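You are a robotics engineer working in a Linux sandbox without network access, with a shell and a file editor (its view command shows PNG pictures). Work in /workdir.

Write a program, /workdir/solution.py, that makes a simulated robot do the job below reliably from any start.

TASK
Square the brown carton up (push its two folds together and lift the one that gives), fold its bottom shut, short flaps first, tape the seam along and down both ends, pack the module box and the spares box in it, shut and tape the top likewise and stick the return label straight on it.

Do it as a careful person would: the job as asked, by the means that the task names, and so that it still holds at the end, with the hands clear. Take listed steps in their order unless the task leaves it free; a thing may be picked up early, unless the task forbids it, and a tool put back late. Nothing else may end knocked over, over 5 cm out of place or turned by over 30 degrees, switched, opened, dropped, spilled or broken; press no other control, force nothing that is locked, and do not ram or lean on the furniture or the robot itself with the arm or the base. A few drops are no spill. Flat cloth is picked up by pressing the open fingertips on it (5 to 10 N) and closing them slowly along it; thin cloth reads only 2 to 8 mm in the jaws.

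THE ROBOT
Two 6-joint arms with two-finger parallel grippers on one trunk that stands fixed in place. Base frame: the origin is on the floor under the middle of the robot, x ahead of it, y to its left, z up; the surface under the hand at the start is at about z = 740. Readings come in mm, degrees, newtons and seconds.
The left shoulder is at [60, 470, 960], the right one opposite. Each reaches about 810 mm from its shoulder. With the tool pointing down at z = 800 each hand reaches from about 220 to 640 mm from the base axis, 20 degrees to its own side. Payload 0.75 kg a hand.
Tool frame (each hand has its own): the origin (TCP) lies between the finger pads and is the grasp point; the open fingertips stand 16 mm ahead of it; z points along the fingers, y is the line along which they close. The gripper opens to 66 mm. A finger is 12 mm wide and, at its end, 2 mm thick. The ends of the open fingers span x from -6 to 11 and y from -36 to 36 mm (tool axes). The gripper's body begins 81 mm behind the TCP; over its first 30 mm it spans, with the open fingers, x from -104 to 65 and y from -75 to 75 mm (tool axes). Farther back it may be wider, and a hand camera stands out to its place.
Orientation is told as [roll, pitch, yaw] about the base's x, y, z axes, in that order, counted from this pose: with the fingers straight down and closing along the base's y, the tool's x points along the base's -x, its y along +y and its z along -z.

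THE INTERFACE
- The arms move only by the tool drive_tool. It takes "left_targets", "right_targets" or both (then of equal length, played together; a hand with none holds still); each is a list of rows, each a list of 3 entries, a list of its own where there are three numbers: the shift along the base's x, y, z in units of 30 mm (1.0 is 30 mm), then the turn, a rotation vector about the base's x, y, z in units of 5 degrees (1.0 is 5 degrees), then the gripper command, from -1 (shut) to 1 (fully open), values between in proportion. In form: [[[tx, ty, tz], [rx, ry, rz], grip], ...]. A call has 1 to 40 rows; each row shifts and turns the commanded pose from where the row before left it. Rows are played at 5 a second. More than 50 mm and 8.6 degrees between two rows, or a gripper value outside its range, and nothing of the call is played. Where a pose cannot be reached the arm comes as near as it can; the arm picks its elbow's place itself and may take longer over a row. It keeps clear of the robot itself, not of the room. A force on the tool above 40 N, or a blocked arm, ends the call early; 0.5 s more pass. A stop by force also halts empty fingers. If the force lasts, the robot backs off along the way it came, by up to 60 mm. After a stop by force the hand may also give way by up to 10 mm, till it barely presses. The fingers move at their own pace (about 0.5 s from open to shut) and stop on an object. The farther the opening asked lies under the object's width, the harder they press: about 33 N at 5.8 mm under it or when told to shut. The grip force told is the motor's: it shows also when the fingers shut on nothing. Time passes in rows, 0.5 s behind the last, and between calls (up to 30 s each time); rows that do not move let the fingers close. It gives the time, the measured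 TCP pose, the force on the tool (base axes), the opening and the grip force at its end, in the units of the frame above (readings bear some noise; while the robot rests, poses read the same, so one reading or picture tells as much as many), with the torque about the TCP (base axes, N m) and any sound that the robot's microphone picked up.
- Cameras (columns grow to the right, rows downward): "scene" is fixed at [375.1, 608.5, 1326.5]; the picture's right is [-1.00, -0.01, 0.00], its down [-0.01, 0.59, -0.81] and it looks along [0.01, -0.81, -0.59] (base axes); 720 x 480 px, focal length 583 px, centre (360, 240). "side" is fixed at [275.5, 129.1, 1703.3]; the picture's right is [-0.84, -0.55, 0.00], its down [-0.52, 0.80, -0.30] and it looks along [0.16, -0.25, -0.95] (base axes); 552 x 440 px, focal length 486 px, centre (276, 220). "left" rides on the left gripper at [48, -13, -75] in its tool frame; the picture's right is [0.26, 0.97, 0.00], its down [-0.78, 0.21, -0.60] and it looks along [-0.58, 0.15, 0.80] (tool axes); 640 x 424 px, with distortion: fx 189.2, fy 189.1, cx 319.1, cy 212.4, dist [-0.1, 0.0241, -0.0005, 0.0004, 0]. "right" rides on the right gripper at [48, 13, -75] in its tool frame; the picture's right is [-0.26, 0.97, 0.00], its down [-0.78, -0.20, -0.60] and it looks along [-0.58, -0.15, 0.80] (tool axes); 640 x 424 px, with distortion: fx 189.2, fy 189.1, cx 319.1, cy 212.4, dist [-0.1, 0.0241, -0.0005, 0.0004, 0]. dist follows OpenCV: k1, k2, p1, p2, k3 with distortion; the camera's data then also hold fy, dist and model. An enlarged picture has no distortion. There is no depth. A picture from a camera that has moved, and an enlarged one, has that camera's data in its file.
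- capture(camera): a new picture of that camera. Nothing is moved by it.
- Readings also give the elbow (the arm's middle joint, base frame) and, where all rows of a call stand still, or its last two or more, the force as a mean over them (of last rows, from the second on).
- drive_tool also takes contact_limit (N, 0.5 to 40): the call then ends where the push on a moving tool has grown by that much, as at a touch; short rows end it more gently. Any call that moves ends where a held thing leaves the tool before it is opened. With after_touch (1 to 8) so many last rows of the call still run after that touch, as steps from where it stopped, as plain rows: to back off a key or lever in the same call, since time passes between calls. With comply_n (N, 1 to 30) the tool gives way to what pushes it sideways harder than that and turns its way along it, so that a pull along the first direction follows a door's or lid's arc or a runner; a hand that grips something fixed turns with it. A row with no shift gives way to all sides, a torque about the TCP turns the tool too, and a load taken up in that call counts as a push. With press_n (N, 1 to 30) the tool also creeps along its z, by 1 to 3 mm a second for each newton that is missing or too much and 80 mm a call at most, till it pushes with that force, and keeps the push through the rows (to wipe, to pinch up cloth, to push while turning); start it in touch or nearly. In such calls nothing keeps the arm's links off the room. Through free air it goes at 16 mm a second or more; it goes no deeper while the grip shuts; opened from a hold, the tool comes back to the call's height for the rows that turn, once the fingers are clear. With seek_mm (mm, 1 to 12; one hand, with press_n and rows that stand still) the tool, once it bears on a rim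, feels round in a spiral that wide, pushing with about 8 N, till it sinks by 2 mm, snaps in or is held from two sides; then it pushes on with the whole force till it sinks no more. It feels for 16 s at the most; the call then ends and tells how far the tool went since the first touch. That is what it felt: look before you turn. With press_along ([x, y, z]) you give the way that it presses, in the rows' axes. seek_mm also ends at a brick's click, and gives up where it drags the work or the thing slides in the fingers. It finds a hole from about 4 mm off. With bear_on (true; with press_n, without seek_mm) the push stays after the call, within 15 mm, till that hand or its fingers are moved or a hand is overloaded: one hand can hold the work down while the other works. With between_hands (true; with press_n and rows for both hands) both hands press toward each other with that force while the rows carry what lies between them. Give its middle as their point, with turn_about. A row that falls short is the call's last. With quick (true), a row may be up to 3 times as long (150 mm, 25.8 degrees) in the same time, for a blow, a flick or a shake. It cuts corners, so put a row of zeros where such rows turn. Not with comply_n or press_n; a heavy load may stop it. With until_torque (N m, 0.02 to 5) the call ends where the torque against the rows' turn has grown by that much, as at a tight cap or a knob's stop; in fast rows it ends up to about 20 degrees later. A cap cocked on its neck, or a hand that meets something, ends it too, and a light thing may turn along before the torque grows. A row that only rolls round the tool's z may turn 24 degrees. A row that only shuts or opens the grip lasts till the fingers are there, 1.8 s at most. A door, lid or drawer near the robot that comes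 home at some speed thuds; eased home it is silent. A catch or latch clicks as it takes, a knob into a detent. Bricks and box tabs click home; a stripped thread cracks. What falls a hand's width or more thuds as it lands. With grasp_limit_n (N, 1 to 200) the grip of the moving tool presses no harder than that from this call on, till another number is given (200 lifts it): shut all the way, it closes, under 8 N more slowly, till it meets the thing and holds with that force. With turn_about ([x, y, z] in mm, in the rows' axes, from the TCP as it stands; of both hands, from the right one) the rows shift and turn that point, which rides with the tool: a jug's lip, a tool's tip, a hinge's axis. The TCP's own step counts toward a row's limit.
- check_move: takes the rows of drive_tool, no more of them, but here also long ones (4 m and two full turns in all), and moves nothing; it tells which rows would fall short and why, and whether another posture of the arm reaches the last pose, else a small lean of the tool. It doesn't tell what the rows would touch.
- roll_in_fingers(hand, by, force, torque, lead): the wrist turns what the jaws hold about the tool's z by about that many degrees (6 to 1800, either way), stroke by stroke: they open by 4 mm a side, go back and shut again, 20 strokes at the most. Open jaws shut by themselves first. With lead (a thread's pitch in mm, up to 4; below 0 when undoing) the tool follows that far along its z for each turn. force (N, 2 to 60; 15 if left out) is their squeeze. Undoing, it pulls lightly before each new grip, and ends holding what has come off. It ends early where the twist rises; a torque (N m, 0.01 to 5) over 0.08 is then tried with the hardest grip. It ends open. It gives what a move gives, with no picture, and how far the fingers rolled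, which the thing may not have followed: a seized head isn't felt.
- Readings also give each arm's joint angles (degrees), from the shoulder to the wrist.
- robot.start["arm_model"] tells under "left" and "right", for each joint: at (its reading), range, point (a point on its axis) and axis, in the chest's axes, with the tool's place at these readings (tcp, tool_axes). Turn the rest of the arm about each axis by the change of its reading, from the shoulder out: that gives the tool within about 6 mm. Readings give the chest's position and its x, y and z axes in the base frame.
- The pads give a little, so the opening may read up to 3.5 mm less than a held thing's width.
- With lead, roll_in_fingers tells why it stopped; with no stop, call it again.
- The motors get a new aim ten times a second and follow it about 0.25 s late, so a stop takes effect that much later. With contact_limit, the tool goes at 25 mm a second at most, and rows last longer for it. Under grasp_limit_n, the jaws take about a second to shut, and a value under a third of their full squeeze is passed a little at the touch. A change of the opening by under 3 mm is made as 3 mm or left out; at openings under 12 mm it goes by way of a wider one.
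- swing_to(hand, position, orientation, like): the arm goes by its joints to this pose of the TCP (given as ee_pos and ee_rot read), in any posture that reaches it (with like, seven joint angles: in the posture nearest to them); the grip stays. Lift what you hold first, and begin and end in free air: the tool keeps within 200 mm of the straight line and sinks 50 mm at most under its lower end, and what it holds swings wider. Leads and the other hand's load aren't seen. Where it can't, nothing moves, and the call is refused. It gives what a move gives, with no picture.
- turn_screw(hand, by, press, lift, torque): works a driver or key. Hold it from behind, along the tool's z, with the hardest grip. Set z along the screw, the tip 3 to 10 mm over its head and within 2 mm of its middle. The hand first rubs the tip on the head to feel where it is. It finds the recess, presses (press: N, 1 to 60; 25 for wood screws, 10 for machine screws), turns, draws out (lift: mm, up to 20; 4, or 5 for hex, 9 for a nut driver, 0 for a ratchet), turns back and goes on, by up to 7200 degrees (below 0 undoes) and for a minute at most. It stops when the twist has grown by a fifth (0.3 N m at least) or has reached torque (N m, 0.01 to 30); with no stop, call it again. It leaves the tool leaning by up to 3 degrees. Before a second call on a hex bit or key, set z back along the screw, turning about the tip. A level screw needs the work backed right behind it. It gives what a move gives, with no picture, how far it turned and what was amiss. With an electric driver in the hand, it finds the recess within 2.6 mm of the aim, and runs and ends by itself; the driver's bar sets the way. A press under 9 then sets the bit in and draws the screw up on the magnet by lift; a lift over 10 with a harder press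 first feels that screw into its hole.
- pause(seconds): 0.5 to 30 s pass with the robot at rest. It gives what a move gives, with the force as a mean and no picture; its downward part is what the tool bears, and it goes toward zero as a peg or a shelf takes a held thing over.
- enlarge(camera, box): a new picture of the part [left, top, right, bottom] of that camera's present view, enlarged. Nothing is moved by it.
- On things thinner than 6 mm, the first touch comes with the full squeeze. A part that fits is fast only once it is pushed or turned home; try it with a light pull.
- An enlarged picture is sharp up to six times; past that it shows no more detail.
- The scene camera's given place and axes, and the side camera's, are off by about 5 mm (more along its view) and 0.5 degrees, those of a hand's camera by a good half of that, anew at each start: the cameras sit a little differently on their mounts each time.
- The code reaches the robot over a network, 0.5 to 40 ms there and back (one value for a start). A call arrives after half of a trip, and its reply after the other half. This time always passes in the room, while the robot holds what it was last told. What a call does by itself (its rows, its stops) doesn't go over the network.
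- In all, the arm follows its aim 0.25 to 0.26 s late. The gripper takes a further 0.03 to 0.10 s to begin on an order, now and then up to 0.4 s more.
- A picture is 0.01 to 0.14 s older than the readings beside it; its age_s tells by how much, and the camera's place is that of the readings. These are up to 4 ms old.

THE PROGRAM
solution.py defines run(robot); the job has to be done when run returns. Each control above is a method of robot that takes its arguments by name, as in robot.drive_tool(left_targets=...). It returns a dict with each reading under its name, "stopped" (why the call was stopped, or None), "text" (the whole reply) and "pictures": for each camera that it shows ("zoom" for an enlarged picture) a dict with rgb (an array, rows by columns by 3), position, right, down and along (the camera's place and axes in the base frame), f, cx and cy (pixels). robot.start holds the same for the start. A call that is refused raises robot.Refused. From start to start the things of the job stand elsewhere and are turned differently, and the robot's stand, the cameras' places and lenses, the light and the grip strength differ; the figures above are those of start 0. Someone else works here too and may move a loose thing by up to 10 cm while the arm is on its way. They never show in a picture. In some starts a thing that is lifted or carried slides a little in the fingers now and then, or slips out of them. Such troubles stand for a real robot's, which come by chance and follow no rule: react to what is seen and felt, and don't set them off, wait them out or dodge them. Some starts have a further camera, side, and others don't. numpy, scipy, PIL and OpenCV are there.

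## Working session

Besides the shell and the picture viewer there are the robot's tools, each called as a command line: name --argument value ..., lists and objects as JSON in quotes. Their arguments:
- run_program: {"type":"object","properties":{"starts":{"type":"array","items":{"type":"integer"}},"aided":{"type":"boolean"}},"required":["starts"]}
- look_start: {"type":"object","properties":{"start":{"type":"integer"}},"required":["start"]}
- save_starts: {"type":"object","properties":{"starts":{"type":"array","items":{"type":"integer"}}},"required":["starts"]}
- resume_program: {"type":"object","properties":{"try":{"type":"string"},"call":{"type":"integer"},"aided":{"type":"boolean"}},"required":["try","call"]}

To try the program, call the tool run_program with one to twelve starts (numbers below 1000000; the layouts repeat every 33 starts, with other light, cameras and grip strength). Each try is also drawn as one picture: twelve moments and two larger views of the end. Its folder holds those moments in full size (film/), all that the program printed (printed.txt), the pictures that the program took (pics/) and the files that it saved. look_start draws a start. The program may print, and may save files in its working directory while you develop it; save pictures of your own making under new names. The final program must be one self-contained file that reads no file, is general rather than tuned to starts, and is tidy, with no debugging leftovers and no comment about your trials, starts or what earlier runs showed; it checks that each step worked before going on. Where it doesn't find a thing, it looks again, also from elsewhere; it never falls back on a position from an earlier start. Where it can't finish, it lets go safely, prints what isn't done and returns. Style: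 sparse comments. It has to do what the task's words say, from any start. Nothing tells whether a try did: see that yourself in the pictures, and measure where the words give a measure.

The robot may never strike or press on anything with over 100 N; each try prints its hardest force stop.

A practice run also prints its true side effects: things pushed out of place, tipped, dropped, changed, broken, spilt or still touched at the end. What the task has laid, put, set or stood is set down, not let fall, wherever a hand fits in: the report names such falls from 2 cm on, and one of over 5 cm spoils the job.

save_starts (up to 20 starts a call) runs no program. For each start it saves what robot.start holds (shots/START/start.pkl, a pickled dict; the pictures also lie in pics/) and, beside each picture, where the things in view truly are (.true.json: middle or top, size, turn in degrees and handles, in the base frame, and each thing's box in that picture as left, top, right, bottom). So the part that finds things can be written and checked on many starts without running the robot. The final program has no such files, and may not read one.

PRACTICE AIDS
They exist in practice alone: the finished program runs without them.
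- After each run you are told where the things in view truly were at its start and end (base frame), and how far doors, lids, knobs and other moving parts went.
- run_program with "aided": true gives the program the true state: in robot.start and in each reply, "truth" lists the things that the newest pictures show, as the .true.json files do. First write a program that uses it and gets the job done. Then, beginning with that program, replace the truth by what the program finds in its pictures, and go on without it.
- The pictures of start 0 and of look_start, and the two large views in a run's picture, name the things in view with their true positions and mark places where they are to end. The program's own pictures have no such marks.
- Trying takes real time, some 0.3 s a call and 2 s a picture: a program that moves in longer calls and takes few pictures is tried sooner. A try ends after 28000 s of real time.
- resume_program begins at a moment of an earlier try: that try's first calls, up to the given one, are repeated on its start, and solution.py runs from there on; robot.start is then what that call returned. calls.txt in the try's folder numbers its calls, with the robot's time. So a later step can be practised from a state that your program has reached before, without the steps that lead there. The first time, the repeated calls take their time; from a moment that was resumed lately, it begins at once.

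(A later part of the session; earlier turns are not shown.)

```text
truly, at the start (base frame, mm): brown carton middle [378.0, -168.0, 742.0], turned -40.0 degrees; module box middle [423.0, 44.0, 755.0], turned 16.0 degrees; brown carton inside top [351.0, -201.0, 813.0], turned -40.0 degrees; spares box middle [375.0, 216.0, 756.0], turned -129.0 degrees; return label middle [575.0, 125.0, 815.0], turned -97.0 degrees; brown carton left wall middle [355.0, -149.0, 748.0], turned to 2.0 degrees (shut 90.0, open 0.0); brown carton left bottom flap middle [303.0, -211.0, 748.0], turned to 0.0 degrees (shut 90.0, open 0.0); brown carton front bottom flap middle [324.0, -233.0, 742.0], turned to 0.0 degrees (shut 90.0, open 0.0); brown carton left top flap middle [406.0, -88.0, 748.0], turned to 0.0 degrees (shut 90.0, open 0.0); brown carton front top flap middle [431.0, -104.0, 742.0], turned to 0.0 degrees (shut 90.0, open 0.0); brown carton back wall middle [485.0, -258.0, 751.0], turned to 178.0 degrees (shut 90.0, open 0.0); brown carton back bottom flap middle [432.0, -322.0, 751.0], turned to 0.0 degrees (shut 90.0, open 0.0); brown carton back top flap middle [539.0, -193.0, 751.0], turned to 0.0 degrees (shut 90.0, open 0.0); power socket middle [375.0, 360.0, 749.0], turned 3.0 degrees; guide pin middle [440.0, 360.0, 753.0], turned -87.0 degrees; label feeder middle [608.0, 121.0, 777.0], turned -97.0 degrees
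truly, at the end (base frame, mm): brown carton middle [464.0, -118.0, 790.0], turned -48.0 degrees; module box middle [408.0, -166.0, 762.0], turned -50.0 degrees; brown carton inside top [410.0, -166.0, 748.0], turned -48.0 degrees; spares box middle [408.0, -164.0, 793.0], turned 130.0 degrees; return label middle [377.0, -183.0, 840.0], turned -140.0 degrees; brown carton left top flap middle [364.0, -115.0, 834.0], turned to 89.9 degrees (shut 90.0, open 0.0); brown carton back top flap middle [381.0, -187.0, 838.0], turned to 90.3 degrees (shut 90.0, open 0.0); brown carton front top flap middle [437.0, -142.0, 838.0], turned to 90.2 degrees (shut 90.0, open 0.0); brown carton left wall middle [341.0, -88.0, 790.0], turned to 91.4 degrees (shut 90.0, open 0.0); brown carton back wall middle [354.0, -211.0, 790.0], turned to 88.6 degrees (shut 90.0, open 0.0); brown carton right top flap middle [453.0, -213.0, 834.0], turned to 89.9 degrees (shut 90.0, open 0.0); brown carton left bottom flap middle [364.0, -115.0, 745.0], turned to 89.7 degrees (shut 90.0, open 0.0); brown carton right wall middle [476.0, -241.0, 790.0], turned to 91.4 degrees (shut 90.0, open 0.0); brown carton back bottom flap middle [381.0, -187.0, 742.0], turned to 90.0 degrees (shut 90.0, open 0.0); brown carton front bottom flap middle [437.0, -142.0, 742.0], turned to 90.0 degrees (shut 90.0, open 0.0); blue tape gun middle [498.0, -481.0, 769.0], turned 22.0 degrees
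truly, parts that move: brown carton left wall turns from 90 (shut) to 0 (open) degrees: 2 at the start, 2 to 135 on the way, 91.4 at the end; brown carton left bottom flap turns from 90 (shut) to 0 (open) degrees: 0 at the start, 0 to 109 on the way, 89.7 at the end; brown carton front bottom flap turns from 90 (shut) to 0 (open) degrees: 0 at the start, 0 to 90.4 on the way, 90 at the end; brown carton left top flap turns from 90 (shut) to 0 (open) degrees: 0 at the start, -1.5 to 101 on the way, 89.9 at the end; brown carton front top flap turns from 90 (shut) to 0 (open) degrees: 0 at the start, -55.9 to 90.4 on the way, 90.2 at the end; brown carton back wall turns from 90 (shut) to 0 (open) degrees: 178 at the start, 45 to 178 on the way, 88.6 at the end; brown carton back bottom flap turns from 90 (shut) to 0 (open) degrees: 0 at the start, 0 to 90.4 on the way, 90 at the end; brown carton back top flap turns from 90 (shut) to 0 (open) degrees: 0 at the start, -59.6 to 90.4 on the way, 90.3 at the end

start 267: the program ran to its end; ended at 1192 s after 640 calls; force stops 0; side effects: none; picture: runs/161_start267/film.png
truly, at the start (base frame, mm): brown carton middle [384.0, -143.0, 742.0], turned -80.0 degrees; module box middle [240.0, 130.0, 755.0], turned -74.0 degrees; brown carton inside top [342.0, -151.0, 813.0], turned -80.0 degrees; spares box middle [359.0, 167.0, 756.0], turned -24.0 degrees; return label middle [470.0, 93.0, 815.0], turned -104.0 degrees; brown carton left wall middle [378.0, -114.0, 748.0], turned to 2.0 degrees (shut 90.0, open 0.0); brown carton left bottom flap middle [300.0, -128.0, 748.0], turned to 0.0 degrees (shut 90.0, open 0.0); brown carton left top flap middle [457.0, -100.0, 748.0], turned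 to 0.0 degrees (shut 90.0, open 0.0); brown carton front bottom flap middle [301.0, -158.0, 742.0], turned to 0.0 degrees (shut 90.0, open 0.0); brown carton front top flap middle [466.0, -128.0, 742.0], turned to 0.0 degrees (shut 90.0, open 0.0); brown carton back wall middle [409.0, -281.0, 751.0], turned to 178.0 degrees (shut 90.0, open 0.0); brown carton back bottom flap middle [326.0, -296.0, 751.0], turned to 0.0 degrees (shut 90.0, open 0.0); brown carton back top flap middle [491.0, -266.0, 751.0], turned to 0.0 degrees (shut 90.0, open 0.0); brown carton right wall middle [414.0, -311.0, 744.0], turned to 2.0 degrees (shut 90.0, open 0.0); label feeder middle [502.0, 85.0, 777.0], turned -104.0 degrees; power socket middle [325.0, 360.0, 749.0], turned 3.0 degrees
truly, at the end (base frame, mm): brown carton middle [428.0, -120.0, 790.0], turned -46.0 degrees; module box middle [372.0, -171.0, 762.0], turned -47.0 degrees; brown carton inside top [376.0, -170.0, 748.0], turned -46.0 degrees; spares box middle [371.0, -171.0, 793.0], turned -48.0 degrees; return label middle [352.0, -188.0, 840.0], turned -137.0 degrees; brown carton left top flap middle [329.0, -121.0, 834.0], turned to 89.9 degrees (shut 90.0, open 0.0); brown carton back top flap middle [347.0, -192.0, 838.0], turned to 90.3 degrees (shut 90.0, open 0.0); brown carton front top flap middle [402.0, -145.0, 838.0], turned to 90.2 degrees (shut 90.0, open 0.0); brown carton left wall middle [305.0, -95.0, 790.0], turned to 91.5 degrees (shut 90.0, open 0.0); brown carton back wall middle [322.0, -217.0, 790.0], turned to 88.5 degrees (shut 90.0, open 0.0); brown carton right top flap middle [421.0, -216.0, 834.0], turned to 89.9 degrees (shut 90.0, open 0.0); brown carton left bottom flap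 middle [329.0, -121.0, 745.0], turned to 89.7 degrees (shut 90.0, open 0.0); brown carton right wall middle [445.0, -242.0, 790.0], turned to 91.5 degrees (shut 90.0, open 0.0); brown carton back bottom flap middle [347.0, -192.0, 742.0], turned to 90.0 degrees (shut 90.0, open 0.0); brown carton front bottom flap middle [402.0, -145.0, 742.0], turned to 90.0 degrees (shut 90.0, open 0.0); label feeder middle [502.0, 85.0, 777.0], turned -104.0 degrees
truly, parts that move: brown carton left wall turns from 90 (shut) to 0 (open) degrees: 2 at the start, 2 to 135 on the way, 91.5 at the end; brown carton left bottom flap turns from 90 (shut) to 0 (open) degrees: 0 at the start, 0 to 109.6 on the way, 89.7 at the end; brown carton left top flap turns from 90 (shut) to 0 (open) degrees: 0 at the start, -0.9 to 109.1 on the way, 89.9 at the end; brown carton front bottom flap turns from 90 (shut) to 0 (open) degrees: 0 at the start, 0 to 90.4 on the way, 90 at the end; brown carton front top flap turns from 90 (shut) to 0 (open) degrees: 0 at the start, -57.2 to 90.4 on the way, 90.2 at the end; brown carton back wall turns from 90 (shut) to 0 (open) degrees: 178 at the start, 45 to 178 on the way, 88.5 at the end; brown carton back bottom flap turns from 90 (shut) to 0 (open) degrees: 0 at the start, 0 to 90.4 on the way, 90 at the end; brown carton back top flap turns from 90 (shut) to 0 (open) degrees: 0 at the start, -58.8 to 90.4 on the way, 90.3 at the end

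start 268: the program ran to its end; ended at 1264 s after 674 calls; force stops 0; side effects: none; picture: runs/161_start268/film.png
truly, at the start (base frame, mm): brown carton middle [301.0, -203.0, 742.0], turned -77.0 degrees; module box middle [337.0, 5.0, 755.0], turned 178.0 degrees; brown carton inside top [260.0, -213.0, 813.0], turned -77.0 degrees; spares box middle [446.0, 172.0, 756.0], turned 170.0 degrees; return label middle [508.0, 25.0, 815.0], turned -86.0 degrees; label feeder middle [541.0, 27.0, 777.0], turned -86.0 degrees; brown carton back top flap middle [415.0, -320.0, 751.0], turned to 0.0 degrees (shut 90.0, open 0.0); brown carton back wall middle [333.0, -339.0, 751.0], turned to 178.0 degrees (shut 90.0, open 0.0); brown carton front top flap middle [383.0, -184.0, 742.0], turned to 0.0 degrees (shut 90.0, open 0.0); brown carton left top flap middle [372.0, -156.0, 748.0], turned to 0.0 degrees (shut 90.0, open 0.0); brown carton left wall middle [295.0, -174.0, 748.0], turned to 2.0 degrees (shut 90.0, open 0.0); brown carton back bottom flap middle [252.0, -358.0, 751.0], turned to 0.0 degrees (shut 90.0, open 0.0); brown carton front bottom flap middle [220.0, -222.0, 742.0], turned to 0.0 degrees (shut 90.0, open 0.0); guide pin middle [390.0, 310.0, 753.0], turned -87.0 degrees; brown carton left bottom flap middle [217.0, -192.0, 748.0], turned to 0.0 degrees (shut 90.0, open 0.0); power socket middle [325.0, 310.0, 749.0], turned 3.0 degrees
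truly, at the end (base frame, mm): brown carton middle [422.0, -118.0, 790.0], turned -46.0 degrees; module box middle [368.0, -169.0, 762.0], turned 134.0 degrees; brown carton inside top [370.0, -167.0, 748.0], turned -46.0 degrees; spares box middle [367.0, -170.0, 793.0], turned 134.0 degrees; return label middle [341.0, -184.0, 840.0], turned -136.0 degrees; brown carton left top flap middle [322.0, -119.0, 834.0], turned to 89.9 degrees (shut 90.0, open 0.0); brown carton back top flap middle [341.0, -190.0, 838.0], turned to 90.3 degrees (shut 90.0, open 0.0); brown carton front top flap middle [396.0, -143.0, 838.0], turned to 90.2 degrees (shut 90.0, open 0.0); brown carton left wall middle [298.0, -93.0, 790.0], turned to 91.6 degrees (shut 90.0, open 0.0); brown carton back wall middle [315.0, -214.0, 790.0], turned to 88.4 degrees (shut 90.0, open 0.0); brown carton right top flap middle [415.0, -213.0, 834.0], turned to 89.9 degrees (shut 90.0, open 0.0); brown carton left bottom flap middle [322.0, -119.0, 745.0], turned to 89.7 degrees (shut 90.0, open 0.0); brown carton right wall middle [439.0, -240.0, 790.0], turned to 91.6 degrees (shut 90.0, open 0.0); brown carton back bottom flap middle [341.0, -190.0, 742.0], turned to 90.0 degrees (shut 90.0, open 0.0); brown carton front bottom flap middle [396.0, -143.0, 742.0], turned to 90.0 degrees (shut 90.0, open 0.0); label feeder middle [541.0, 27.0, 777.0], turned -86.0 degrees
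truly, parts that move: brown carton back top flap turns from 90 (shut) to 0 (open) degrees: 0 at the start, -58.8 to 90.4 on the way, 90.3 at the end; brown carton back wall turns from 90 (shut) to 0 (open) degrees: 178 at the start, 45 to 178 on the way, 88.4 at the end; brown carton front top flap turns from 90 (shut) to 0 (open) degrees: 0 at the start, -57.1 to 90.4 on the way, 90.2 at the end; brown carton left top flap turns from 90 (shut) to 0 (open) degrees: 0 at the start, 0 to 106.3 on the way, 89.9 at the end; brown carton left wall turns from 90 (shut) to 0 (open) degrees: 2 at the start, 2 to 135 on the way, 91.6 at the end; brown carton back bottom flap turns from 90 (shut) to 0 (open) degrees: 0 at the start, -0.6 to 90.4 on the way, 90 at the end; brown carton front bottom flap turns from 90 (shut) to 0 (open) degrees: 0 at the start, 0 to 90.4 on the way, 90 at the end; brown carton left bottom flap turns from 90 (shut) to 0 (open) degrees: 0 at the start, 0 to 109.9 on the way, 89.7 at the end
Trouble with squaring the carton up: stopped in row 8 (left hand): the held thing left the tool; the commanded pose is now the measured one
Trouble with packing the spares box: stopped in row 4 (left hand): the held thing left the tool; the commanded pose is now the measured one

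start 279: the program ran to its end; ended at 1561 s after 832 calls; force stops 1, the hardest at 40 N; side effects: none; picture: runs/161_start279/film.png
truly, at the start (base frame, mm): brown carton middle [319.0, -3.0, 742.0], turned -101.0 degrees; module box middle [344.0, 173.0, 755.0], turned 1.0 degrees; brown carton inside top [278.0, 5.0, 813.0], turned -101.0 degrees; spares box middle [273.0, 297.0, 756.0], turned 134.0 degrees; return label middle [503.0, 219.0, 815.0], turned -114.0 degrees; guide pin middle [390.0, 460.0, 753.0], turned -87.0 degrees; power socket middle [325.0, 460.0, 749.0], turned 3.0 degrees; guide pin middle [450.0, 460.0, 753.0], turned -95.0 degrees; label feeder middle [533.0, 206.0, 777.0], turned -114.0 degrees; capacitor middle [320.0, 515.0, 753.0], turned -95.0 degrees; magnet foot middle [385.0, 515.0, 750.0], turned -88.0 degrees; brown carton back wall middle [292.0, -141.0, 751.0], turned to 178.0 degrees (shut 90.0, open 0.0); brown carton left wall middle [325.0, 26.0, 748.0], turned to 2.0 degrees (shut 90.0, open 0.0); brown carton back bottom flap middle [210.0, -124.0, 751.0], turned to 0.0 degrees (shut 90.0, open 0.0); brown carton left bottom flap middle [247.0, 42.0, 748.0], turned to 0.0 degrees (shut 90.0, open 0.0); brown carton front bottom flap middle [237.0, 13.0, 742.0], turned to 0.0 degrees (shut 90.0, open 0.0)
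truly, at the end (base frame, mm): brown carton middle [412.0, -88.0, 790.0], turned -49.0 degrees; module box middle [356.0, -137.0, 762.0], turned -49.0 degrees; brown carton inside top [358.0, -135.0, 748.0], turned -49.0 degrees; spares box middle [357.0, -136.0, 793.0], turned -50.0 degrees; return label middle [332.0, -154.0, 840.0], turned -137.0 degrees; brown carton back top flap middle [328.0, -156.0, 838.0], turned to 90.3 degrees (shut 90.0, open 0.0); brown carton right top flap middle [401.0, -183.0, 834.0], turned to 89.9 degrees (shut 90.0, open 0.0); brown carton front top flap middle [385.0, -111.0, 838.0], turned to 90.3 degrees (shut 90.0, open 0.0); brown carton left top flap middle [312.0, -85.0, 834.0], turned to 89.9 degrees (shut 90.0, open 0.0); brown carton back wall middle [301.0, -179.0, 790.0], turned to 88.3 degrees (shut 90.0, open 0.0); brown carton right wall middle [424.0, -210.0, 790.0], turned to 91.7 degrees (shut 90.0, open 0.0); brown carton back bottom flap middle [328.0, -156.0, 742.0], turned to 90.0 degrees (shut 90.0, open 0.0); brown carton left wall middle [290.0, -57.0, 790.0], turned to 91.7 degrees (shut 90.0, open 0.0); brown carton front bottom flap middle [385.0, -111.0, 742.0], turned to 90.0 degrees (shut 90.0, open 0.0); brown carton left bottom flap middle [312.0, -85.0, 745.0], turned to 89.7 degrees (shut 90.0, open 0.0); blue tape gun middle [379.0, -363.0, 769.0], turned 5.0 degrees
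truly, parts that move: brown carton back wall turns from 90 (shut) to 0 (open) degrees: 178 at the start, 45 to 178 on the way, 88.3 at the end; brown carton left wall turns from 90 (shut) to 0 (open) degrees: 2 at the start, 2 to 135 on the way, 91.7 at the end; brown carton back bottom flap turns from 90 (shut) to 0 (open) degrees: 0 at the start, 0 to 90.4 on the way, 90 at the end; brown carton left bottom flap turns from 90 (shut) to 0 (open) degrees: 0 at the start, 0 to 105.8 on the way, 89.7 at the end; brown carton front bottom flap turns from 90 (shut) to 0 (open) degrees: 0 at the start, 0 to 90.4 on the way, 90 at the end; brown carton back top flap turns from 90 (shut) to 0 (open) degrees: 0 at the start, -58.3 to 90.4 on the way, 90.3 at the end; brown carton right top flap turns from 90 (shut) to 0 (open) degrees: -0 at the start, -1.4 to 106.5 on the way, 89.9 at the end; brown carton right wall turns from 90 (shut) to 0 (open) degrees: 2 at the start, 2 to 135 on the way, 91.7 at the end
Trouble with squaring the carton up: stopped in row 19 (right hand): the force on the tool passed its limit at 40 N (the readings are from after the stop); the commanded pose is now the measured one
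Trouble with shutting and taping its bottom: the tape has not run from end to end
```

View /workdir/runs/161_start261/film.png

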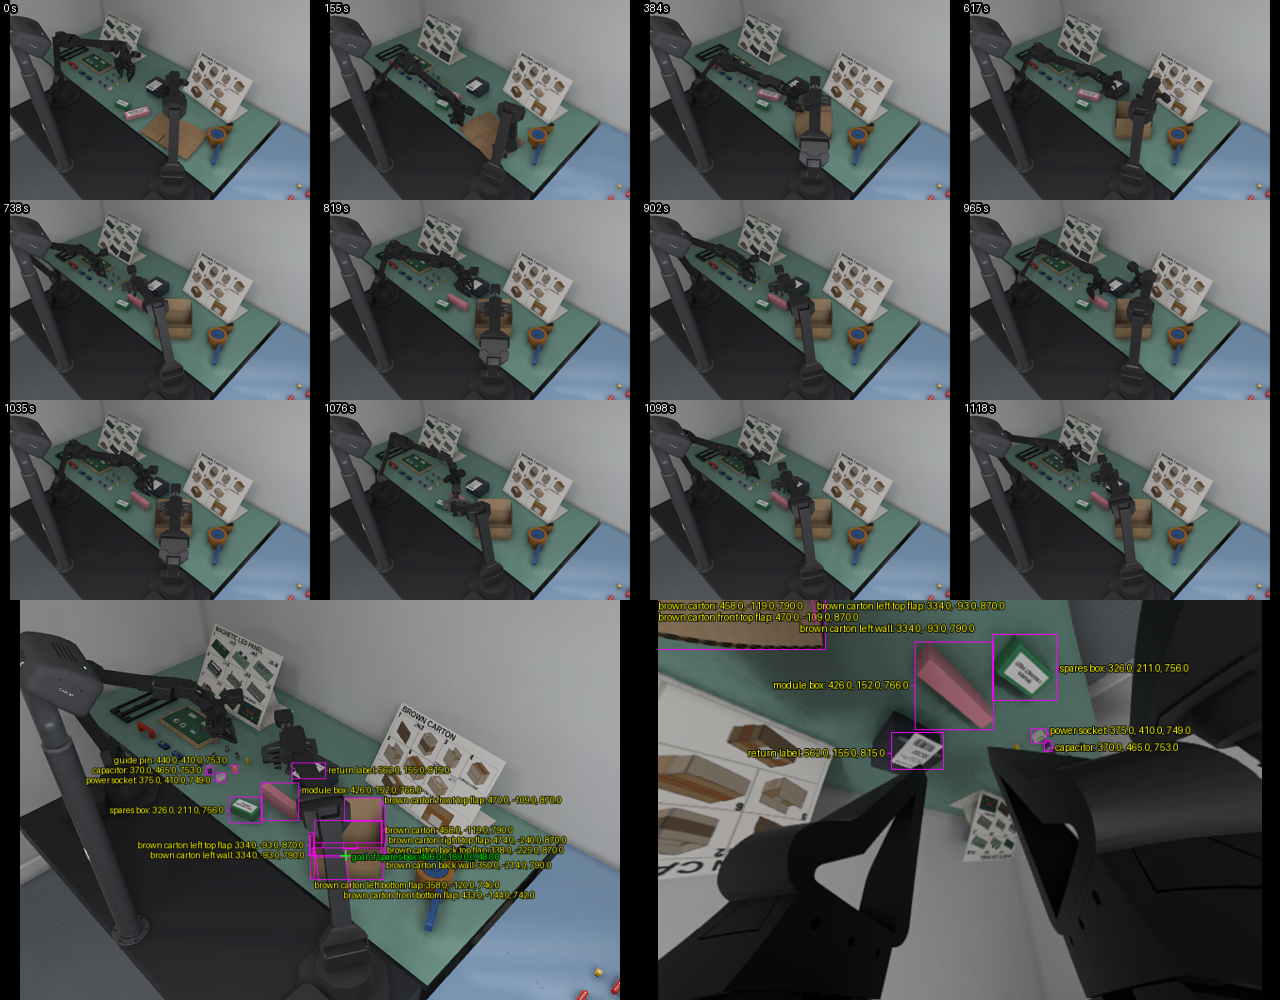

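```bash
cd /workdir; grep -n "^class \|^def \|    def " src/shape.py src/know.py src/job.py | awk -F: '{printf "%s:%s:%s | ", $1,$2,$3}' | sed 's/src\///g; s/  */ /g' | cut -c1-5000; echo; grep -n "^class Box" -A40 src/shape.py
```

```text
shape.py:18:def block(centre, size) | shape.py:21:def drum(centre, radius, z0, z1, n=20) | shape.py:28:def rims(faces, gap) | shape.py:34:def cloud(faces, gap) | shape.py:37:def circle(centre, radius) | shape.py:42:def border(centre, size) | shape.py:47:class Thing | shape.py:50: def __init__(self, name, period, parts, stencil=(), level=17.0) | shape.py:56: def pose(self, x=None) | shape.py:57: def faces(self, x) | shape.py:60:def box(name, colour, size) | shape.py:72:def tape_gun() | shape.py:83:def swivels(x) | shape.py:88:def label_feeder() | shape.py:94:def held_label() | shape.py:101:def stuck_label(high, x) | shape.py:108:def flat_carton(x=None) | shape.py:115:class Tube(Thing) | shape.py:119: def __init__(self, state, x, square=90.0, flaps=(0, 0, 0, 0), taped=False) | shape.py:127: def middle(self, x=None) | shape.py:133: def rim(self, x=None) | shape.py:135: def face(self, yaw) | shape.py:141: def faces(self, x) | shape.py:153:def variants(carton) | shape.py:164:class Held(Thing) | shape.py:167: def __init__(self, thing, hand, in_hand, pitch) | shape.py:171: def pose(self, x=None) | shape.py:178:def hand_cloud(way, opening=0.0) | shape.py:186:def arm_cloud(h, Q, outline=OUTLINE) | shape.py:195:def swept(h, way, outline=OUTLINE) | shape.py:202:def gap(P, Q) | know.py:13:class Watcher(Arms) | know.py:14: def __init__(self, robot) | know.py:20: def things(self, *without) | know.py:24: def room(self, *without) | know.py:25: def looks(self) | know.py:27: def tour(self, floor=None, higher=0) | know.py:34: def survey(self) | know.py:57: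 def locate(self, thing, views, within=130) | know.py:59: def guesses() | know.py:76: def likeliest(self, views, variants, within=130) | know.py:81: def lookout(self, h, thing, avoid=None) | know.py:85: def stand_by(self, h, thing, way=()) | know.py:90: def find(self, thing, *variants) | know.py:101: def review(self) | know.py:106: def confirm(self, thing) | know.py:113: def approach(self, thing, plan, idle=None) | know.py:134: def in_hand(self, h, thing, grip, *cameras) | job.py:7:def part(ways, i, j=None) | job.py:10:class Job(Watcher) | job.py:11: def __init__(self, robot) | job.py:16: def grasp(self, h, thing, plan, width, idle=None, **limit) | job.py:30: def lift(self, h, thing, way, weight) | job.py:36: def set_down(self, T) | job.py:49: def put_back(self) | job.py:54: def carry(self, h, thing, Q, target=None) | job.py:56: def plan() | job.py:79: def draw_out(self, thing) | job.py:92: def park(self, thing, keep_out, goal=None) | job.py:93: def plan(*without) | job.py:107: def clear_away(self, clouds, later=()) | job.py:114: def drag(self, x) | job.py:128: def make_room(self) | job.py:141: def wall_angle(self) | job.py:143: def square_up(self) | job.py:161: def touch_folds(self, a) | job.py:172: def before_fold(d) | job.py:181: def push_folds(self, R, a) | job.py:183: def span() | job.py:198: def lift_fold(self, L, R, a) | job.py:214: def stand(self) | job.py:235: def measure(self) | job.py:240: def fold_short_flaps(self) | job.py:244: def ways() | job.py:266: def take_long_flap(self) | job.py:281: def fold_long_flap(self, h) | job.py:285: def on(a) | job.py:303: def fold_long_flaps(self) | job.py:326: def shove_gun(self, x) | job.py:334: def take_gun(self) | job.py:338: def plan() | job.py:348: def return_gun(self) | job.py:359: def roll_on_end(self, inward, *poses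) | job.py:370: def tape(self) | job.py:375: def T(*p) | job.py:376: def aside(z) | job.py:410: def ends_taped(self) | job.py:418: def shut(self) | job.py:429: def seal(self) | job.py:446: def turn_over(self) | job.py:456: def squeeze(i, force=7) | job.py:473: def pinch(self, *hands) | job.py:478: def unpinch(self, *hands, grip=0.1) | job.py:482: def slide(self) | job.py:504: def bend(self, walls, flaps) | job.py:517: def open_up(self) | job.py:522: def pack(self, thing) | job.py:532: def peel(self) | job.py:551: def pat(self, Q, *places) | job.py:560: def lay_label(self) | job.py:577: def stick(self) | job.py:591: def let_go(self) | job.py:615: def steps(self) | job.py:623:def run(robot) | 
```

```bash
cd /workdir; sed -n 44,72p src/shape.py; sed -n 150,177p src/shape.py; sed -n 1,142p src/know.py
```

```text
    return np.vstack([np.linspace(a, b, int(norm(b - a) * 16 / sum(size)) + 2, endpoint=False) for a, b in zip(corners, corners[1:])])


class Thing:
    """A thing on the bench at `x` (x, y, yaw). `parts` are its faces, `stencil` is how it looks from above."""

    def __init__(self, name, period, parts, stencil=(), level=17.0):
        self.name, self.period, self.parts, self.stencil, self.level = name, period, parts, stencil, level
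        self.x, self.sigma = None, A([15.0, 15, 8])
        self.kinds = np.concatenate([[list(SURFACES).index(kind)] * len(faces) for kind, faces in parts])
        self.local = np.concatenate([faces for _, faces in parts])

    def pose(self, x=None): return place(self.x if x is None else x)
    def faces(self, x): return at(self.pose(x), self.local)


def box(name, colour, size):
    size = A(size, float)
    thing = Thing(name, 180, [(colour, block([0, 0, size[2] / 2], size))],
                  [(colours(colour), border(0, size[:2] - 3)), (colours(colour, 'white', 'grey'), border(0, size[:2] - 30)),
                   (SURFACES[colour][1], border(0, size[:2] + 40))], size[2] * 0.7)
    thing.size = size
    return thing


ROLLER, ROLL, HANDLE = A([141.5, -51, 0]), A([35, 9, 0]), A([-89.5, -17.5, 0])


def tape_gun():
        return np.concatenate(out)


def variants(carton):
    """The states that the carton may have got into."""
    x, state = carton.x[:3], carton.state
    if state in ('flat', 'lying'):
        return [flat_carton(x), *(Tube('lying', x, a) for a in (20, 50, 85)), Tube('inverted', x, 85)]
    if carton.taped:
        return [Tube('upright', x)] if state == 'inverted' else []
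    return [Tube(state, x, 88, flaps * 2) for flaps in ((-25, 0), (0, 50), (55, 85), (90, 90))] + [
        Tube(state, x, 88, (a, 85, 70 - a, 85)) for a in (10, 60)] + [Tube(state, x, 60)] * (state == 'inverted')


class Held(Thing):
    """A thing that rides with the tool; `x` is how it has slid in the fingers."""

    def __init__(self, thing, hand, in_hand, pitch):
        super().__init__(thing.name, thing.period, thing.parts)
        self.hand, self.in_hand, self.x, self.sigma = hand, in_hand, A([0, 0, 0, 0, pitch, 0.0]), A([5, 1, 5, 1, 6, 1.0])

    def pose(self, x=None): return nudge(self.hand, self.x if x is None else x) @ self.in_hand


BODY = cloud(np.vstack([block([0, 0, -94], [36, 146, 32]), block([47.5, 0, -87.5], [35, 60, 45]),
                        block([-61, 0, -117.5], [86, 48, 45]), block([0, 0, -170], [60, 60, 120])]), 20)



# ---------------------------------------------------------------- keeping track of things

SURVEY = [(((400, 220), 400, -10, 10, 0), ((380, -200), 400, 20, 10, 0)),
          (((400, 120), 400, -40, 25, 80), ((400, -170), 400, 80, 30, 50)),
          (((420, 100), 400, -10, 30, -70), ((400, -170), 380, 100, 35, -70)),
          (((400, -80), 400, -90, 30, -90), ((460, -480), 360, 0, 8, 0)),
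          (((400, -120), 400, -80, 35, 0), ((450, -450), 380, -10, 25, 90)),
          (((400, -80), 380, -100, 40, 110), ((400, -300), 400, 100, 30, 150)),
          (((350, 20), 330, -50, 5, 90), ((400, -350), 380, 60, 35, 0))]


class Watcher(Arms):
    def __init__(self, robot):
        super().__init__(robot)
        self.carton, self.gun, self.feeder = flat_carton(), tape_gun(), label_feeder()
        self.boxes = [box('module box', 'pink', (160, 52, 30)), box('spares box', 'green', (95, 50, 32))]
        self.away, self.attempt = [], 0

    def things(self, *without):
        gone = [t.name for t in (*without, *self.away)]
        return [t for t in (self.carton, *self.boxes, self.gun, self.feeder) if t.name not in gone]

    def room(self, *without): return Room(self.unknown, self.things(*without))
    def looks(self): return [self.look(camera) for camera in (*HANDS, 'scene')]

    def tour(self, floor=None, higher=0):
        views = []
        for i, pair in enumerate(SURVEY):
            self.enter(floor, **{h: [eye([*p, BENCH + higher], *r)] for h, (p, *r) in zip(HANDS, pair)})
            views += self.looks() if i in (1, 3) else [self.look(h) for h in HANDS]
        return views

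    def survey(self):
        """Find all things, and from them what is amiss in the arms and cameras."""
        cameras, things = [self.left.camera, self.right.camera, self.scene], self.things()
        for higher in (0, 50):
            views = self.tour(920, higher)
            for camera in cameras:
                camera.balance([v.rgb for v in views if v.camera is camera])
            align(views, things[:4])
            for thing in things:
                thing.x, thing.match = spot(views, thing)
            if min(t.match for t in things) > 0.35:
                fit(views, things, cameras)
                if self.gun.match < 0.8 and self.locate(self.gun, views):
                    fit(views, things, cameras)
                if min(t.match for t in things) > 0.5:
                    break
        else:
            raise Trouble(f'the {min(things, key=lambda t: t.match).name} is not to be seen')
        for arm in self.arm.values():
            arm.calibrate()
        self.front, self.unknown = heights(views, things)
        self.station = plan_station(self.room(self.carton, *self.boxes), self.front)

    def locate(self, thing, views, within=130):
        """Fit the thing to these views, from its last place and else from where it is spotted; tells if it was seen."""
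        def guesses():
            yield old
            x, share = spot(views, thing, old, within)
            x = np.r_[x[:2], old[2] + wrap(x[2] - old[2], thing.period), old[3:]]
            if share >= 0.35:
                yield from swivels(x) if thing is self.gun else [x]

        old, results = thing.x, []
        for thing.x in guesses():
            fit(views, [thing], others=self.things(thing))
            results.append((thing.support * thing.match, thing.match, thing.x))
            if thing.match > 0.8:
                break
        thing.score, thing.match, x = max(results, key=lambda r: r[0])
        thing.x = x if thing.match > 0.5 else old
        return thing.match > 0.5

    def likeliest(self, views, variants, within=130):
        """The variant of a thing that fits best, if any does; the first is the one expected."""
        found = [t for t in variants if self.locate(t, views, within)]
        return max(found, key=lambda t: t.score * (1.1 if t is variants[0] else 1), default=None)

    def lookout(self, h, thing, avoid=None):
        way = easiest(h, lookouts(h, thing.faces(thing.x).mean((0, 1))), 12 + 3 * self.attempt, self.room(), avoid)
        return way if ease(h, way)[0] > 1 else [HOME[h]]

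    def stand_by(self, h, thing, way=()):
        """Bring that hand where it sees the thing and leaves the other one free to go its way."""
        busy = self.arm[other(h)]
        self.enter(**{h: self.lookout(h, thing, swept(busy.side, way or [busy.goal], busy.outline))})

    def find(self, thing, *variants):
        """Look for a thing from both sides, and else everywhere; returns the variant of it that fits best."""
        h = HANDS[int(thing.x[1] > 0)]
        first = self.lookout(h, thing)
        self.enter(**{h: first, other(h): self.lookout(other(h), thing, swept(h, first))})
        for within in (250, 999):
            found = self.likeliest(self.looks() if within < 999 else self.tour(higher=70), [thing, *variants], within)
            if found:
                return found
        raise Trouble(f'the {thing.name} is not to be seen')

    def review(self):
        """See which state the carton is in."""
        seen = self.find(self.carton, *variants(self.carton))
        self.carton = flat_carton(seen.x[:3]) if seen.state == 'lying' and seen.x[3] < 7 else seen

    def confirm(self, thing):
        """A last look before the hand touches the thing."""
        old = thing.x
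        if self.locate(thing, self.looks()) and norm(thing.x[:3] - old[:3]) > 10:
            raise Trouble(f'the {thing.name} has moved')
        thing.x = old

    def approach(self, thing, plan, idle=None):
        """Go to the start of the ways that plan() gives, and from there plan again with a new look at the thing."""
        ways = plan()
        for i in range(4):
            x, taken = thing.x, dict(ways)
            if idle:
                busy = self.arm[other(idle)]
                taken[idle] = self.lookout(idle, thing, swept(busy.side, ways[busy.side], busy.outline))
            self.enter(**taken)
            if not self.locate(thing, self.looks()):
                self.find(thing)
            elif norm(thing.x[:3] - x[:3]) < 2 * i:
                thing.x = x
                return ways
            ways = plan()
            if all(norm(way[0][:3, 3] - self.arm[h].goal[:3, 3]) < 25 and norm(turn_between(way[0], self.arm[h].goal)) < 14
                   for h, way in ways.items()):
                self.enter(0, **ways)
                return ways
        raise Trouble(f'the {thing.name} does not stay in one place')

    def in_hand(self, h, thing, grip, *cameras):
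        """The thing's pose in the tool's frame as these cameras see it, from the expected one."""
        views = [self.look(camera) for camera in cameras]
        guesses = [Held(thing, self.arm[h].pose(), grip, pitch) for pitch in (0, -9, 9)]
        for held in guesses:
            fit(views, [held], others=self.things())
        held = max(guesses, key=lambda t: t.support * t.match * (1.1 if t is guesses[0] else 1))
        thing.match = held.match
        return inv(held.hand) @ held.pose() if held.match > 0.5 else grip
```

```bash
cd /workdir; sed -n 1,113p src/job.py; sed -n 517,531p src/job.py; sed -n 591,645p src/job.py
```

```text
# ---------------------------------------------------------------- the job

SLACK = np.zeros(3)


def part(ways, i, j=None): return {h: way[i:j] for h, way in ways.items()}


class Job(Watcher):
    def __init__(self, robot):
        super().__init__(robot)
        self.label, self.held, self.hold = held_label(), None, None
        self.fold_height, self.homes, self.rolled = 0.0, {}, False

    def grasp(self, h, thing, plan, width, idle=None, **limit):
        """Shut the fingers on a thing; the way that plan() gives comes down to the grasp in its third pose."""
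        arm, way = self.arm[h], self.approach(thing, lambda: {h: plan()}, idle)[h]
        self.move(h, way[1], hold=1)
        self.settle(h, within=2)
        self.confirm(thing)
        self.move(h, way[2], step=8, hold=1)
        if norm(arm.miss()) > 7:
            raise Trouble(f'the fingers do not get down round the {thing.name}')
        self.move(h, grip=-1, rows=6, **limit)
        if abs(arm.width() - width) > 4:
            raise Trouble(f'the {thing.name} is not between the fingers')
        return way

    def lift(self, h, thing, way, weight):
        self.held = h, thing, way[:3]
        self.away.append(thing)
        self.arm[h].bear(weight, at(inv(way[2]) @ thing.pose(), cloud(thing.local, 40)))
        self.move(h, way[1::-1], step=12, hold=1)

    def set_down(self, T):
        h, thing, _ = self.held
        arm = self.arm[h]
        self.move(h, up(T, 18), step=15)
        arm.bear()
        self.move(h, T, step=5, hold=1)
        if not arm.gripping() or arm.miss()[2] > 12:
            raise Trouble(f'the {thing.name} does not come down in its place')
        self.move(h, grip=min(1, arm.width() / 33 - 0.15), rows=4, grasp_limit_n=200)
        self.held = None
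        self.away.remove(thing)
        self.move(h, up(T, 60), step=15)

    def put_back(self):
        h, _, way = self.held
        self.enter(**{h: way, other(h): [HOME[other(h)]]})
        self.set_down(way[2])

    def carry(self, h, thing, Q, target=None):
        """Bring a box to the pose Q, which rides with the thing `target` if there is one."""
        def plan():
            found = plan_carry(h, thing, Q, self.room(thing))
            if not found:
                raise Trouble(f'the {thing.name} is out of reach')
            return found

        self.move(h, grip=1)
        way = self.grasp(h, thing, plan, thing.size[1] - 1, other(h), grasp_limit_n=18)
        self.lift(h, thing, way, 1.5)
        grip = inv(way[2]) @ thing.pose()
        Q = way[5] @ grip
        self.move(h, way[3:5], step=20, hold=1)
        if target:
            Q = inv(target.pose()) @ Q
            self.locate(target, self.looks())
            Q = target.pose() @ Q
        T = Q @ inv(self.in_hand(h, thing, grip, *HANDS))
        self.move(h, up(T, max(way[4][2, 3] - T[2, 3], 30)))
        self.settle(h, within=2)
        self.set_down(T)
        thing.x = A([*Q[:2, 3], yaw_of(Q)])
        self.move(h, up(T, max(way[4][2, 3] - T[2, 3], 60)))

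    def draw_out(self, thing):
        room = self.room(thing)
        h, Q = plan_drawing(thing, room, self.front)
        self.move(h, grip=-1)
        way = self.approach(thing, lambda: {h: drawing(h, thing, Q, room)}, other(h))[h]
        self.move(h, way[1], step=15)
        self.move(h, way[2], step=5)
        self.move(h, push=-5 * EZ, rows=2, hold=1)
        self.move(h, way[3], push=2 * unit(tip(way[3]) - tip(way[2])) - 5 * EZ, step=8, hold=1)
        self.move(h, [up(way[3], 15), way[4]], push=SLACK, step=15)
        thing.x = np.r_[Q[:2, 3], thing.x[2]]
        self.find(thing)

    def park(self, thing, keep_out, goal=None):
        def plan(*without): return plan_parking(thing, self.room(*without), keep_out, self.front, goal)

        if not graspable(thing, thing.pose(), self.room(thing), self.attempt):
            self.draw_out(thing)
        found = plan(thing)
        if not found and goal is not None and (crowded := plan(*self.boxes)):
            self.clear_away([at(crowded[1], cloud(block([0, 0, 20], [190, 120, 10]), 15))])
            found = plan(thing)
        if not found:
            raise Trouble(f'there is no place for the {thing.name}')
        h, Q = found
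        self.carry(h, thing, Q)
        self.find(thing)

    def clear_away(self, clouds, later=()):
        """Set the boxes aside that lie in the way of these clouds of points."""
        zone = Room(footprint(*clouds), [])
        for thing in self.boxes:
            if thing not in self.away and zone(at(thing.pose(), cloud(thing.local, 10))).min() < 12:
                self.park(thing, footprint(*clouds, *later))

    def open_up(self):
        self.slide()
        self.bend(90, -60)
        self.slide()

    def pack(self, thing):
        tube = self.carton
        Q = up(tube.pose(), 7 + sum(t.size[2] for t in self.boxes if t in self.away))
        self.find(thing)
        if (np.abs(at(inv(Q), thing.pose()[:3, 3]))[:2] > [100, 70]).any():
            if not plan_carry('right', thing, Q, self.room(thing), margin=min(3 * self.attempt, 6)):
                self.park(thing, 0 * self.unknown, Q)
            self.carry('right', thing, Q, tube)
        self.away.append(thing)

    def let_go(self):
        """Release what is pinched, draw the hands back, and put back what has been taken up."""
        keep = self.held[0] if self.held else 'left' if self.hold else None
        pressing = [h for h, arm in self.arm.items() if arm.goal[2, 2] < -0.6 and not arm.gripping()]
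        for h, arm in self.arm.items():
            arm.relax()
            arm.point = TIP
            if h != keep or self.held and not arm.gripping():
                arm.bear()
            if h != keep and arm.gripping():
                self.move(h, grip=min(1, arm.width() / 33 - 0.3), rows=3, grasp_limit_n=200)
        for h, arm in self.arm.items():
            with suppress(Trouble):
                away = EZ if h in pressing else np.maximum(-arm.goal[:3, 2], [-1, -1, 0.5])
                self.move(h, tf(50 * away) @ arm.goal, step=12, hold=1)
        if self.held and self.arm[keep].gripping():
            self.put_back()
        elif self.held:
            lost, self.held = self.held[1], None
            self.homes.setdefault(lost.name, lost.x)
            self.away.remove(lost)
            self.move(keep, grip=1, grasp_limit_n=200)
            self.find(lost)

    def steps(self):
        return [('finding the things', self.survey), ('squaring the carton up', self.square_up), ('standing it on end', self.stand),
                ('shutting and taping its bottom', self.seal), ('turning it over', self.turn_over), ('spreading its flaps', self.open_up),
                *((f'packing the {thing.name}', lambda thing=thing: self.pack(thing)) for thing in self.boxes),
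                ('shutting and taping its top', self.seal), ('peeling the label off', self.peel), ('sticking it on', self.stick),
                ('putting the tape gun back', self.return_gun)]


def run(robot):
    job = Job(robot)
    steps = job.steps()
    for i, (what, step) in enumerate(steps):
        for job.attempt in range(8):
            try:
                if job.attempt:
                    job.let_go()
                if job.attempt and i:
                    job.review()
                step()
                break
            except (Trouble, ValueError) as why:
                print(f'Trouble with {what}: {why}')
        else:
            with suppress(Trouble, ValueError):
                job.let_go()
            print('Not done:', ', '.join(what for what, _ in steps[i:]))
            return
```

```bash
cd /workdir; grep -n "def spot" -A32 src/see.py; grep -n "def grasps\|def graspable\|def plan_carry\|def plan_parking\|def drawing\|def plan_drawing\|def carrying\|def box_grip" src/*.py; sed -n '/^def plan_carry/,/^def plan_station/p' src/plan.py | head -90; grep -n "SURFACES" src/shape.py | head -3; sed -n 1,20p src/shape.py
```

```text
17:def spot(views, thing, near=None, within=150):
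18-    """Match a thing's stencil with what the views show from above; returns its place and the share that matched."""
19-    shown = sum(v.shows(level(BENCH + thing.level)) for v in views)
20-    known = np.max([TINTED, colours('white')] + [c for c, _ in thing.stencil], axis=0)
21-    plan = shown / np.maximum(shown @ known, 0.7 + 0.1 * len(views))[..., None]
22-    maps = [(plan @ c).astype(np.float32) for c, _ in thing.stencil]
23-    likely = cv2.blur(maps[0], (21, 21))[::2, ::2] * (1 if near is None else norm(GRID[::2, ::2] - near[:2]) < within)
24-    P = GRID[::2, ::2][likely >= max(0.3 * likely.max(), 0.01)]
25-    best = A([0.0, 0, 0]), 0.0
26-    for yaw in np.arange(-180, thing.period - 180, 7.5) if len(P) else ():
27-        shares = [cells(m, P[:, None] + points @ rz(yaw)[:2, :2].T).mean(1) for m, (_, points) in zip(maps, thing.stencil)]
28-        share = np.prod(shares, axis=0)**(1 / len(maps))
29-        if share.max() > best[1]:
30-            best = A([*P[share.argmax()], yaw]), share.max()
31-    return best
32-
33-
34-def first_hit(faces, eye, rays):
35-    """The nearest face that each ray meets (-1 for none), and how far along the ray."""
36-    n = np.cross(faces[:, 2] - faces[:, 0], faces[:, 3] - faces[:, 1])
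37-    slope = rays @ n.T
38-    t = ((faces[:, 0] - eye) * n).sum(1) / np.where(np.abs(slope) < 1e-9, 1e-9, slope)
39-    hit = t > 0
40-    for i in range(4):
41-        m = np.cross(n, faces[:, (i + 1) % 4] - faces[:, i])
42-        hit &= ((eye - faces[:, i]) * m).sum(1) + t * (rays @ m.T) >= 0
43-    t = np.where(hit, t, np.inf)
44-    return np.where(hit.any(1), t.argmin(1), -1), t.min(1)
45-
46-
47-def on_edges(faces, edge, s):
48-    a, b = faces.reshape(-1, 3)[edge], np.roll(faces, -1, 1).reshape(-1, 3)[edge]
49-    return a + s[:, None] * (b - a)
src/plan.py:100:def plan_carry(h, thing, Q, room, P=None, margin=0):
src/plan.py:117:def graspable(thing, P, room, margin): return any(plan_carry(h, thing, P, room, P, margin) for h in HANDS)
src/plan.py:120:def plan_drawing(thing, room, front):
src/plan.py:137:def plan_parking(thing, room, keep_out, front, goal=None):
src/ways.py:175:def carrying(thing, P, Q, high, turn, tilt):
src/ways.py:181:def drawing(h, thing, Q, room):
def plan_carry(h, thing, Q, room, P=None, margin=0):
    """A way on which that hand brings the box from P to Q, or None."""
    P, shape = thing.pose() if P is None else P, cloud(thing.local, 20)
    for high in (75, 115, 205, 290):
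        if room(A([at(tf([*T[:2, 3], BENCH + high], T[:3, :3]), shape) for T in dense([P, Q], 20)])).min() > 15:
            break
    ends = sorted((Q @ tf(R=rz(about)) for about in (0, 180)), key=lambda T: norm(turn_between(P, T)))
    best = 3 + margin, None
    for way in (carrying(thing, P, end, high, turn, tilt) for tilt in (0, 10, 20, 30) for end in ends for turn in (0, 180)):
        score = ease(h, way)[0]
        if score > best[0]:
            best = max(best, (min(score, room(hand_cloud(way[:3], 66)).min() - 1), way), key=lambda pair: pair[0])
        if best[0] > 8 + margin:
            break
    return best[1]


def graspable(thing, P, room, margin): return any(plan_carry(h, thing, P, room, P, margin) for h in HANDS)


def plan_drawing(thing, room, front):
    """A hand, and a place to which it can draw a hemmed-in box so that the box can be taken up."""
    P, shape, steps = thing.pose(), cloud(thing.local, 15), np.arange(-140, 141, 20)
    X = thing.x + places(steps, steps, [0])
    for slack in (0, 5):
        for Q in map(place, X[np.argsort(norm(X - thing.x))][1:]):
            clear = room(A([at(blend(P, Q, s), shape) for s in np.linspace(0, 1, 6)]))
            on_bench = at(Q, shape)[:, 0].min() > front - 5 * slack and Q[0, 3] > front + 25
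            if (clear < 5).sum(1).argmax() or clear[-1].min() < 20 - 2 * slack or not on_bench or not graspable(thing, Q, room, 12 - slack):
                continue
            for h in HANDS:
                way = drawing(h, thing, Q, room)
                if ease(h, way)[0] > 5 and room(hand_cloud(way)).min() >= 10 - slack:
                    return h, Q
    raise Trouble(f'the {thing.name} is hemmed in')


def plan_parking(thing, room, keep_out, front, goal=None):
    """A hand and a free place for the box, or None; given a goal, a place from which the right hand takes it on to there."""
    shape = np.vstack([cloud(thing.local, 15), cloud(block([0, 0, 20], [30, 90, 10]), 15)])
    X = places(np.arange(front + 30, 600, 15), np.arange(-120, 451, 15), np.arange(0, 180, 22.5))
    P = spread_out(X, low(shape, 50))
    clear = np.minimum(room(P).min(1), Room(keep_out, [])(P).min(1))
    on_bench = spread_out(X, thing.local.reshape(-1, 3))[..., 0].min(1) > front - 10
    far = norm(X[:, :2] - SHOULDER['right'][:2])
    cost = (far.clip(540) if goal is not None else 0.3 * norm(X[:, :2] - thing.x[:2]) + 100 * (far > 575)) - 4 * clear + 2 * (280 - X[:, 0]).clip(0)
    order = np.argsort(cost)
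    X = X[order[((clear >= 15) & on_bench & (norm(X[:, :2] - SHOULDER['left'][:2]) < 660))[order]]]
    for margin in (8, 4, 0):
        for Q in map(place, X[:150]):
            for h in HANDS if goal is None or plan_carry('right', thing, goal, room, Q, margin) else ():
                found = plan_carry(h, thing, Q, room, margin=margin)
                if found and room(hand_cloud(found[4:], 66)).min() >= 10:
                    return h, Q


def gun_ease(x, carton):
    way = reaching_gun(place(x))
    return min(ease('right', way)[0], Room(0 * GRID[..., 0], [carton])(hand_cloud(way, 50)).min() - 5)


def plan_gun(gun, home, carton, room):
    """The nearest place to `home` from which the gun can be taken up."""
    X, shape = home + places(np.arange(-30, 121, 10), np.arange(-120, 21, 20), [0, 12, 24, -12]), cloud(gun.local, 20)
    X = X[room(spread_out(X, shape)).min(1) >= 10]
    for x in X[np.argsort(norm((X - home) * [1, 1, 3]))]:
        if min(gun_ease(x + off, carton) for off in ([0, 0, 0], [-8, 6, -2])) > 4:
            return x
    raise Trouble('the tape gun is out of reach')
7:SURFACES = {'card': (colours('card', 'tape'), TINTED - colours('card', 'tape')),
15:INSIDE, OUTSIDE = A(list(SURFACES.values())).transpose(1, 0, 2)
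53:        self.kinds = np.concatenate([[list(SURFACES).index(kind)] * len(faces) for kind, faces in parts])

# ---------------------------------------------------------------- shapes

CUBE = A([[x, y, z] for x in (-1, 1) for y in (-1, 1) for z in (-1, 1)], float)[
    [[0, 1, 3, 2], [4, 6, 7, 5], [0, 4, 5, 1], [2, 3, 7, 6], [0, 2, 6, 4], [1, 5, 7, 3]]]
TINTED = colours(*COLOURS[:7])
SURFACES = {'card': (colours('card', 'tape'), TINTED - colours('card', 'tape')),
            'pink': (colours('pink'), TINTED - colours('pink')),
            'green': (colours('green'), TINTED - colours('green')),
            'blue': (colours('blue'), TINTED - colours('blue', 'pale')),
            'tape': (colours('tape'), TINTED - colours('tape')),
            'dark': (colours('dark'), colours('bench')),
            'white': (colours('white', 'grey'), colours('dark', 'bench', 'card', 'tape')),
            'other': (colours(), colours())}
INSIDE, OUTSIDE = A(list(SURFACES.values())).transpose(1, 0, 2)


def block(centre, size): return CUBE * A(size) / 2 + centre
```

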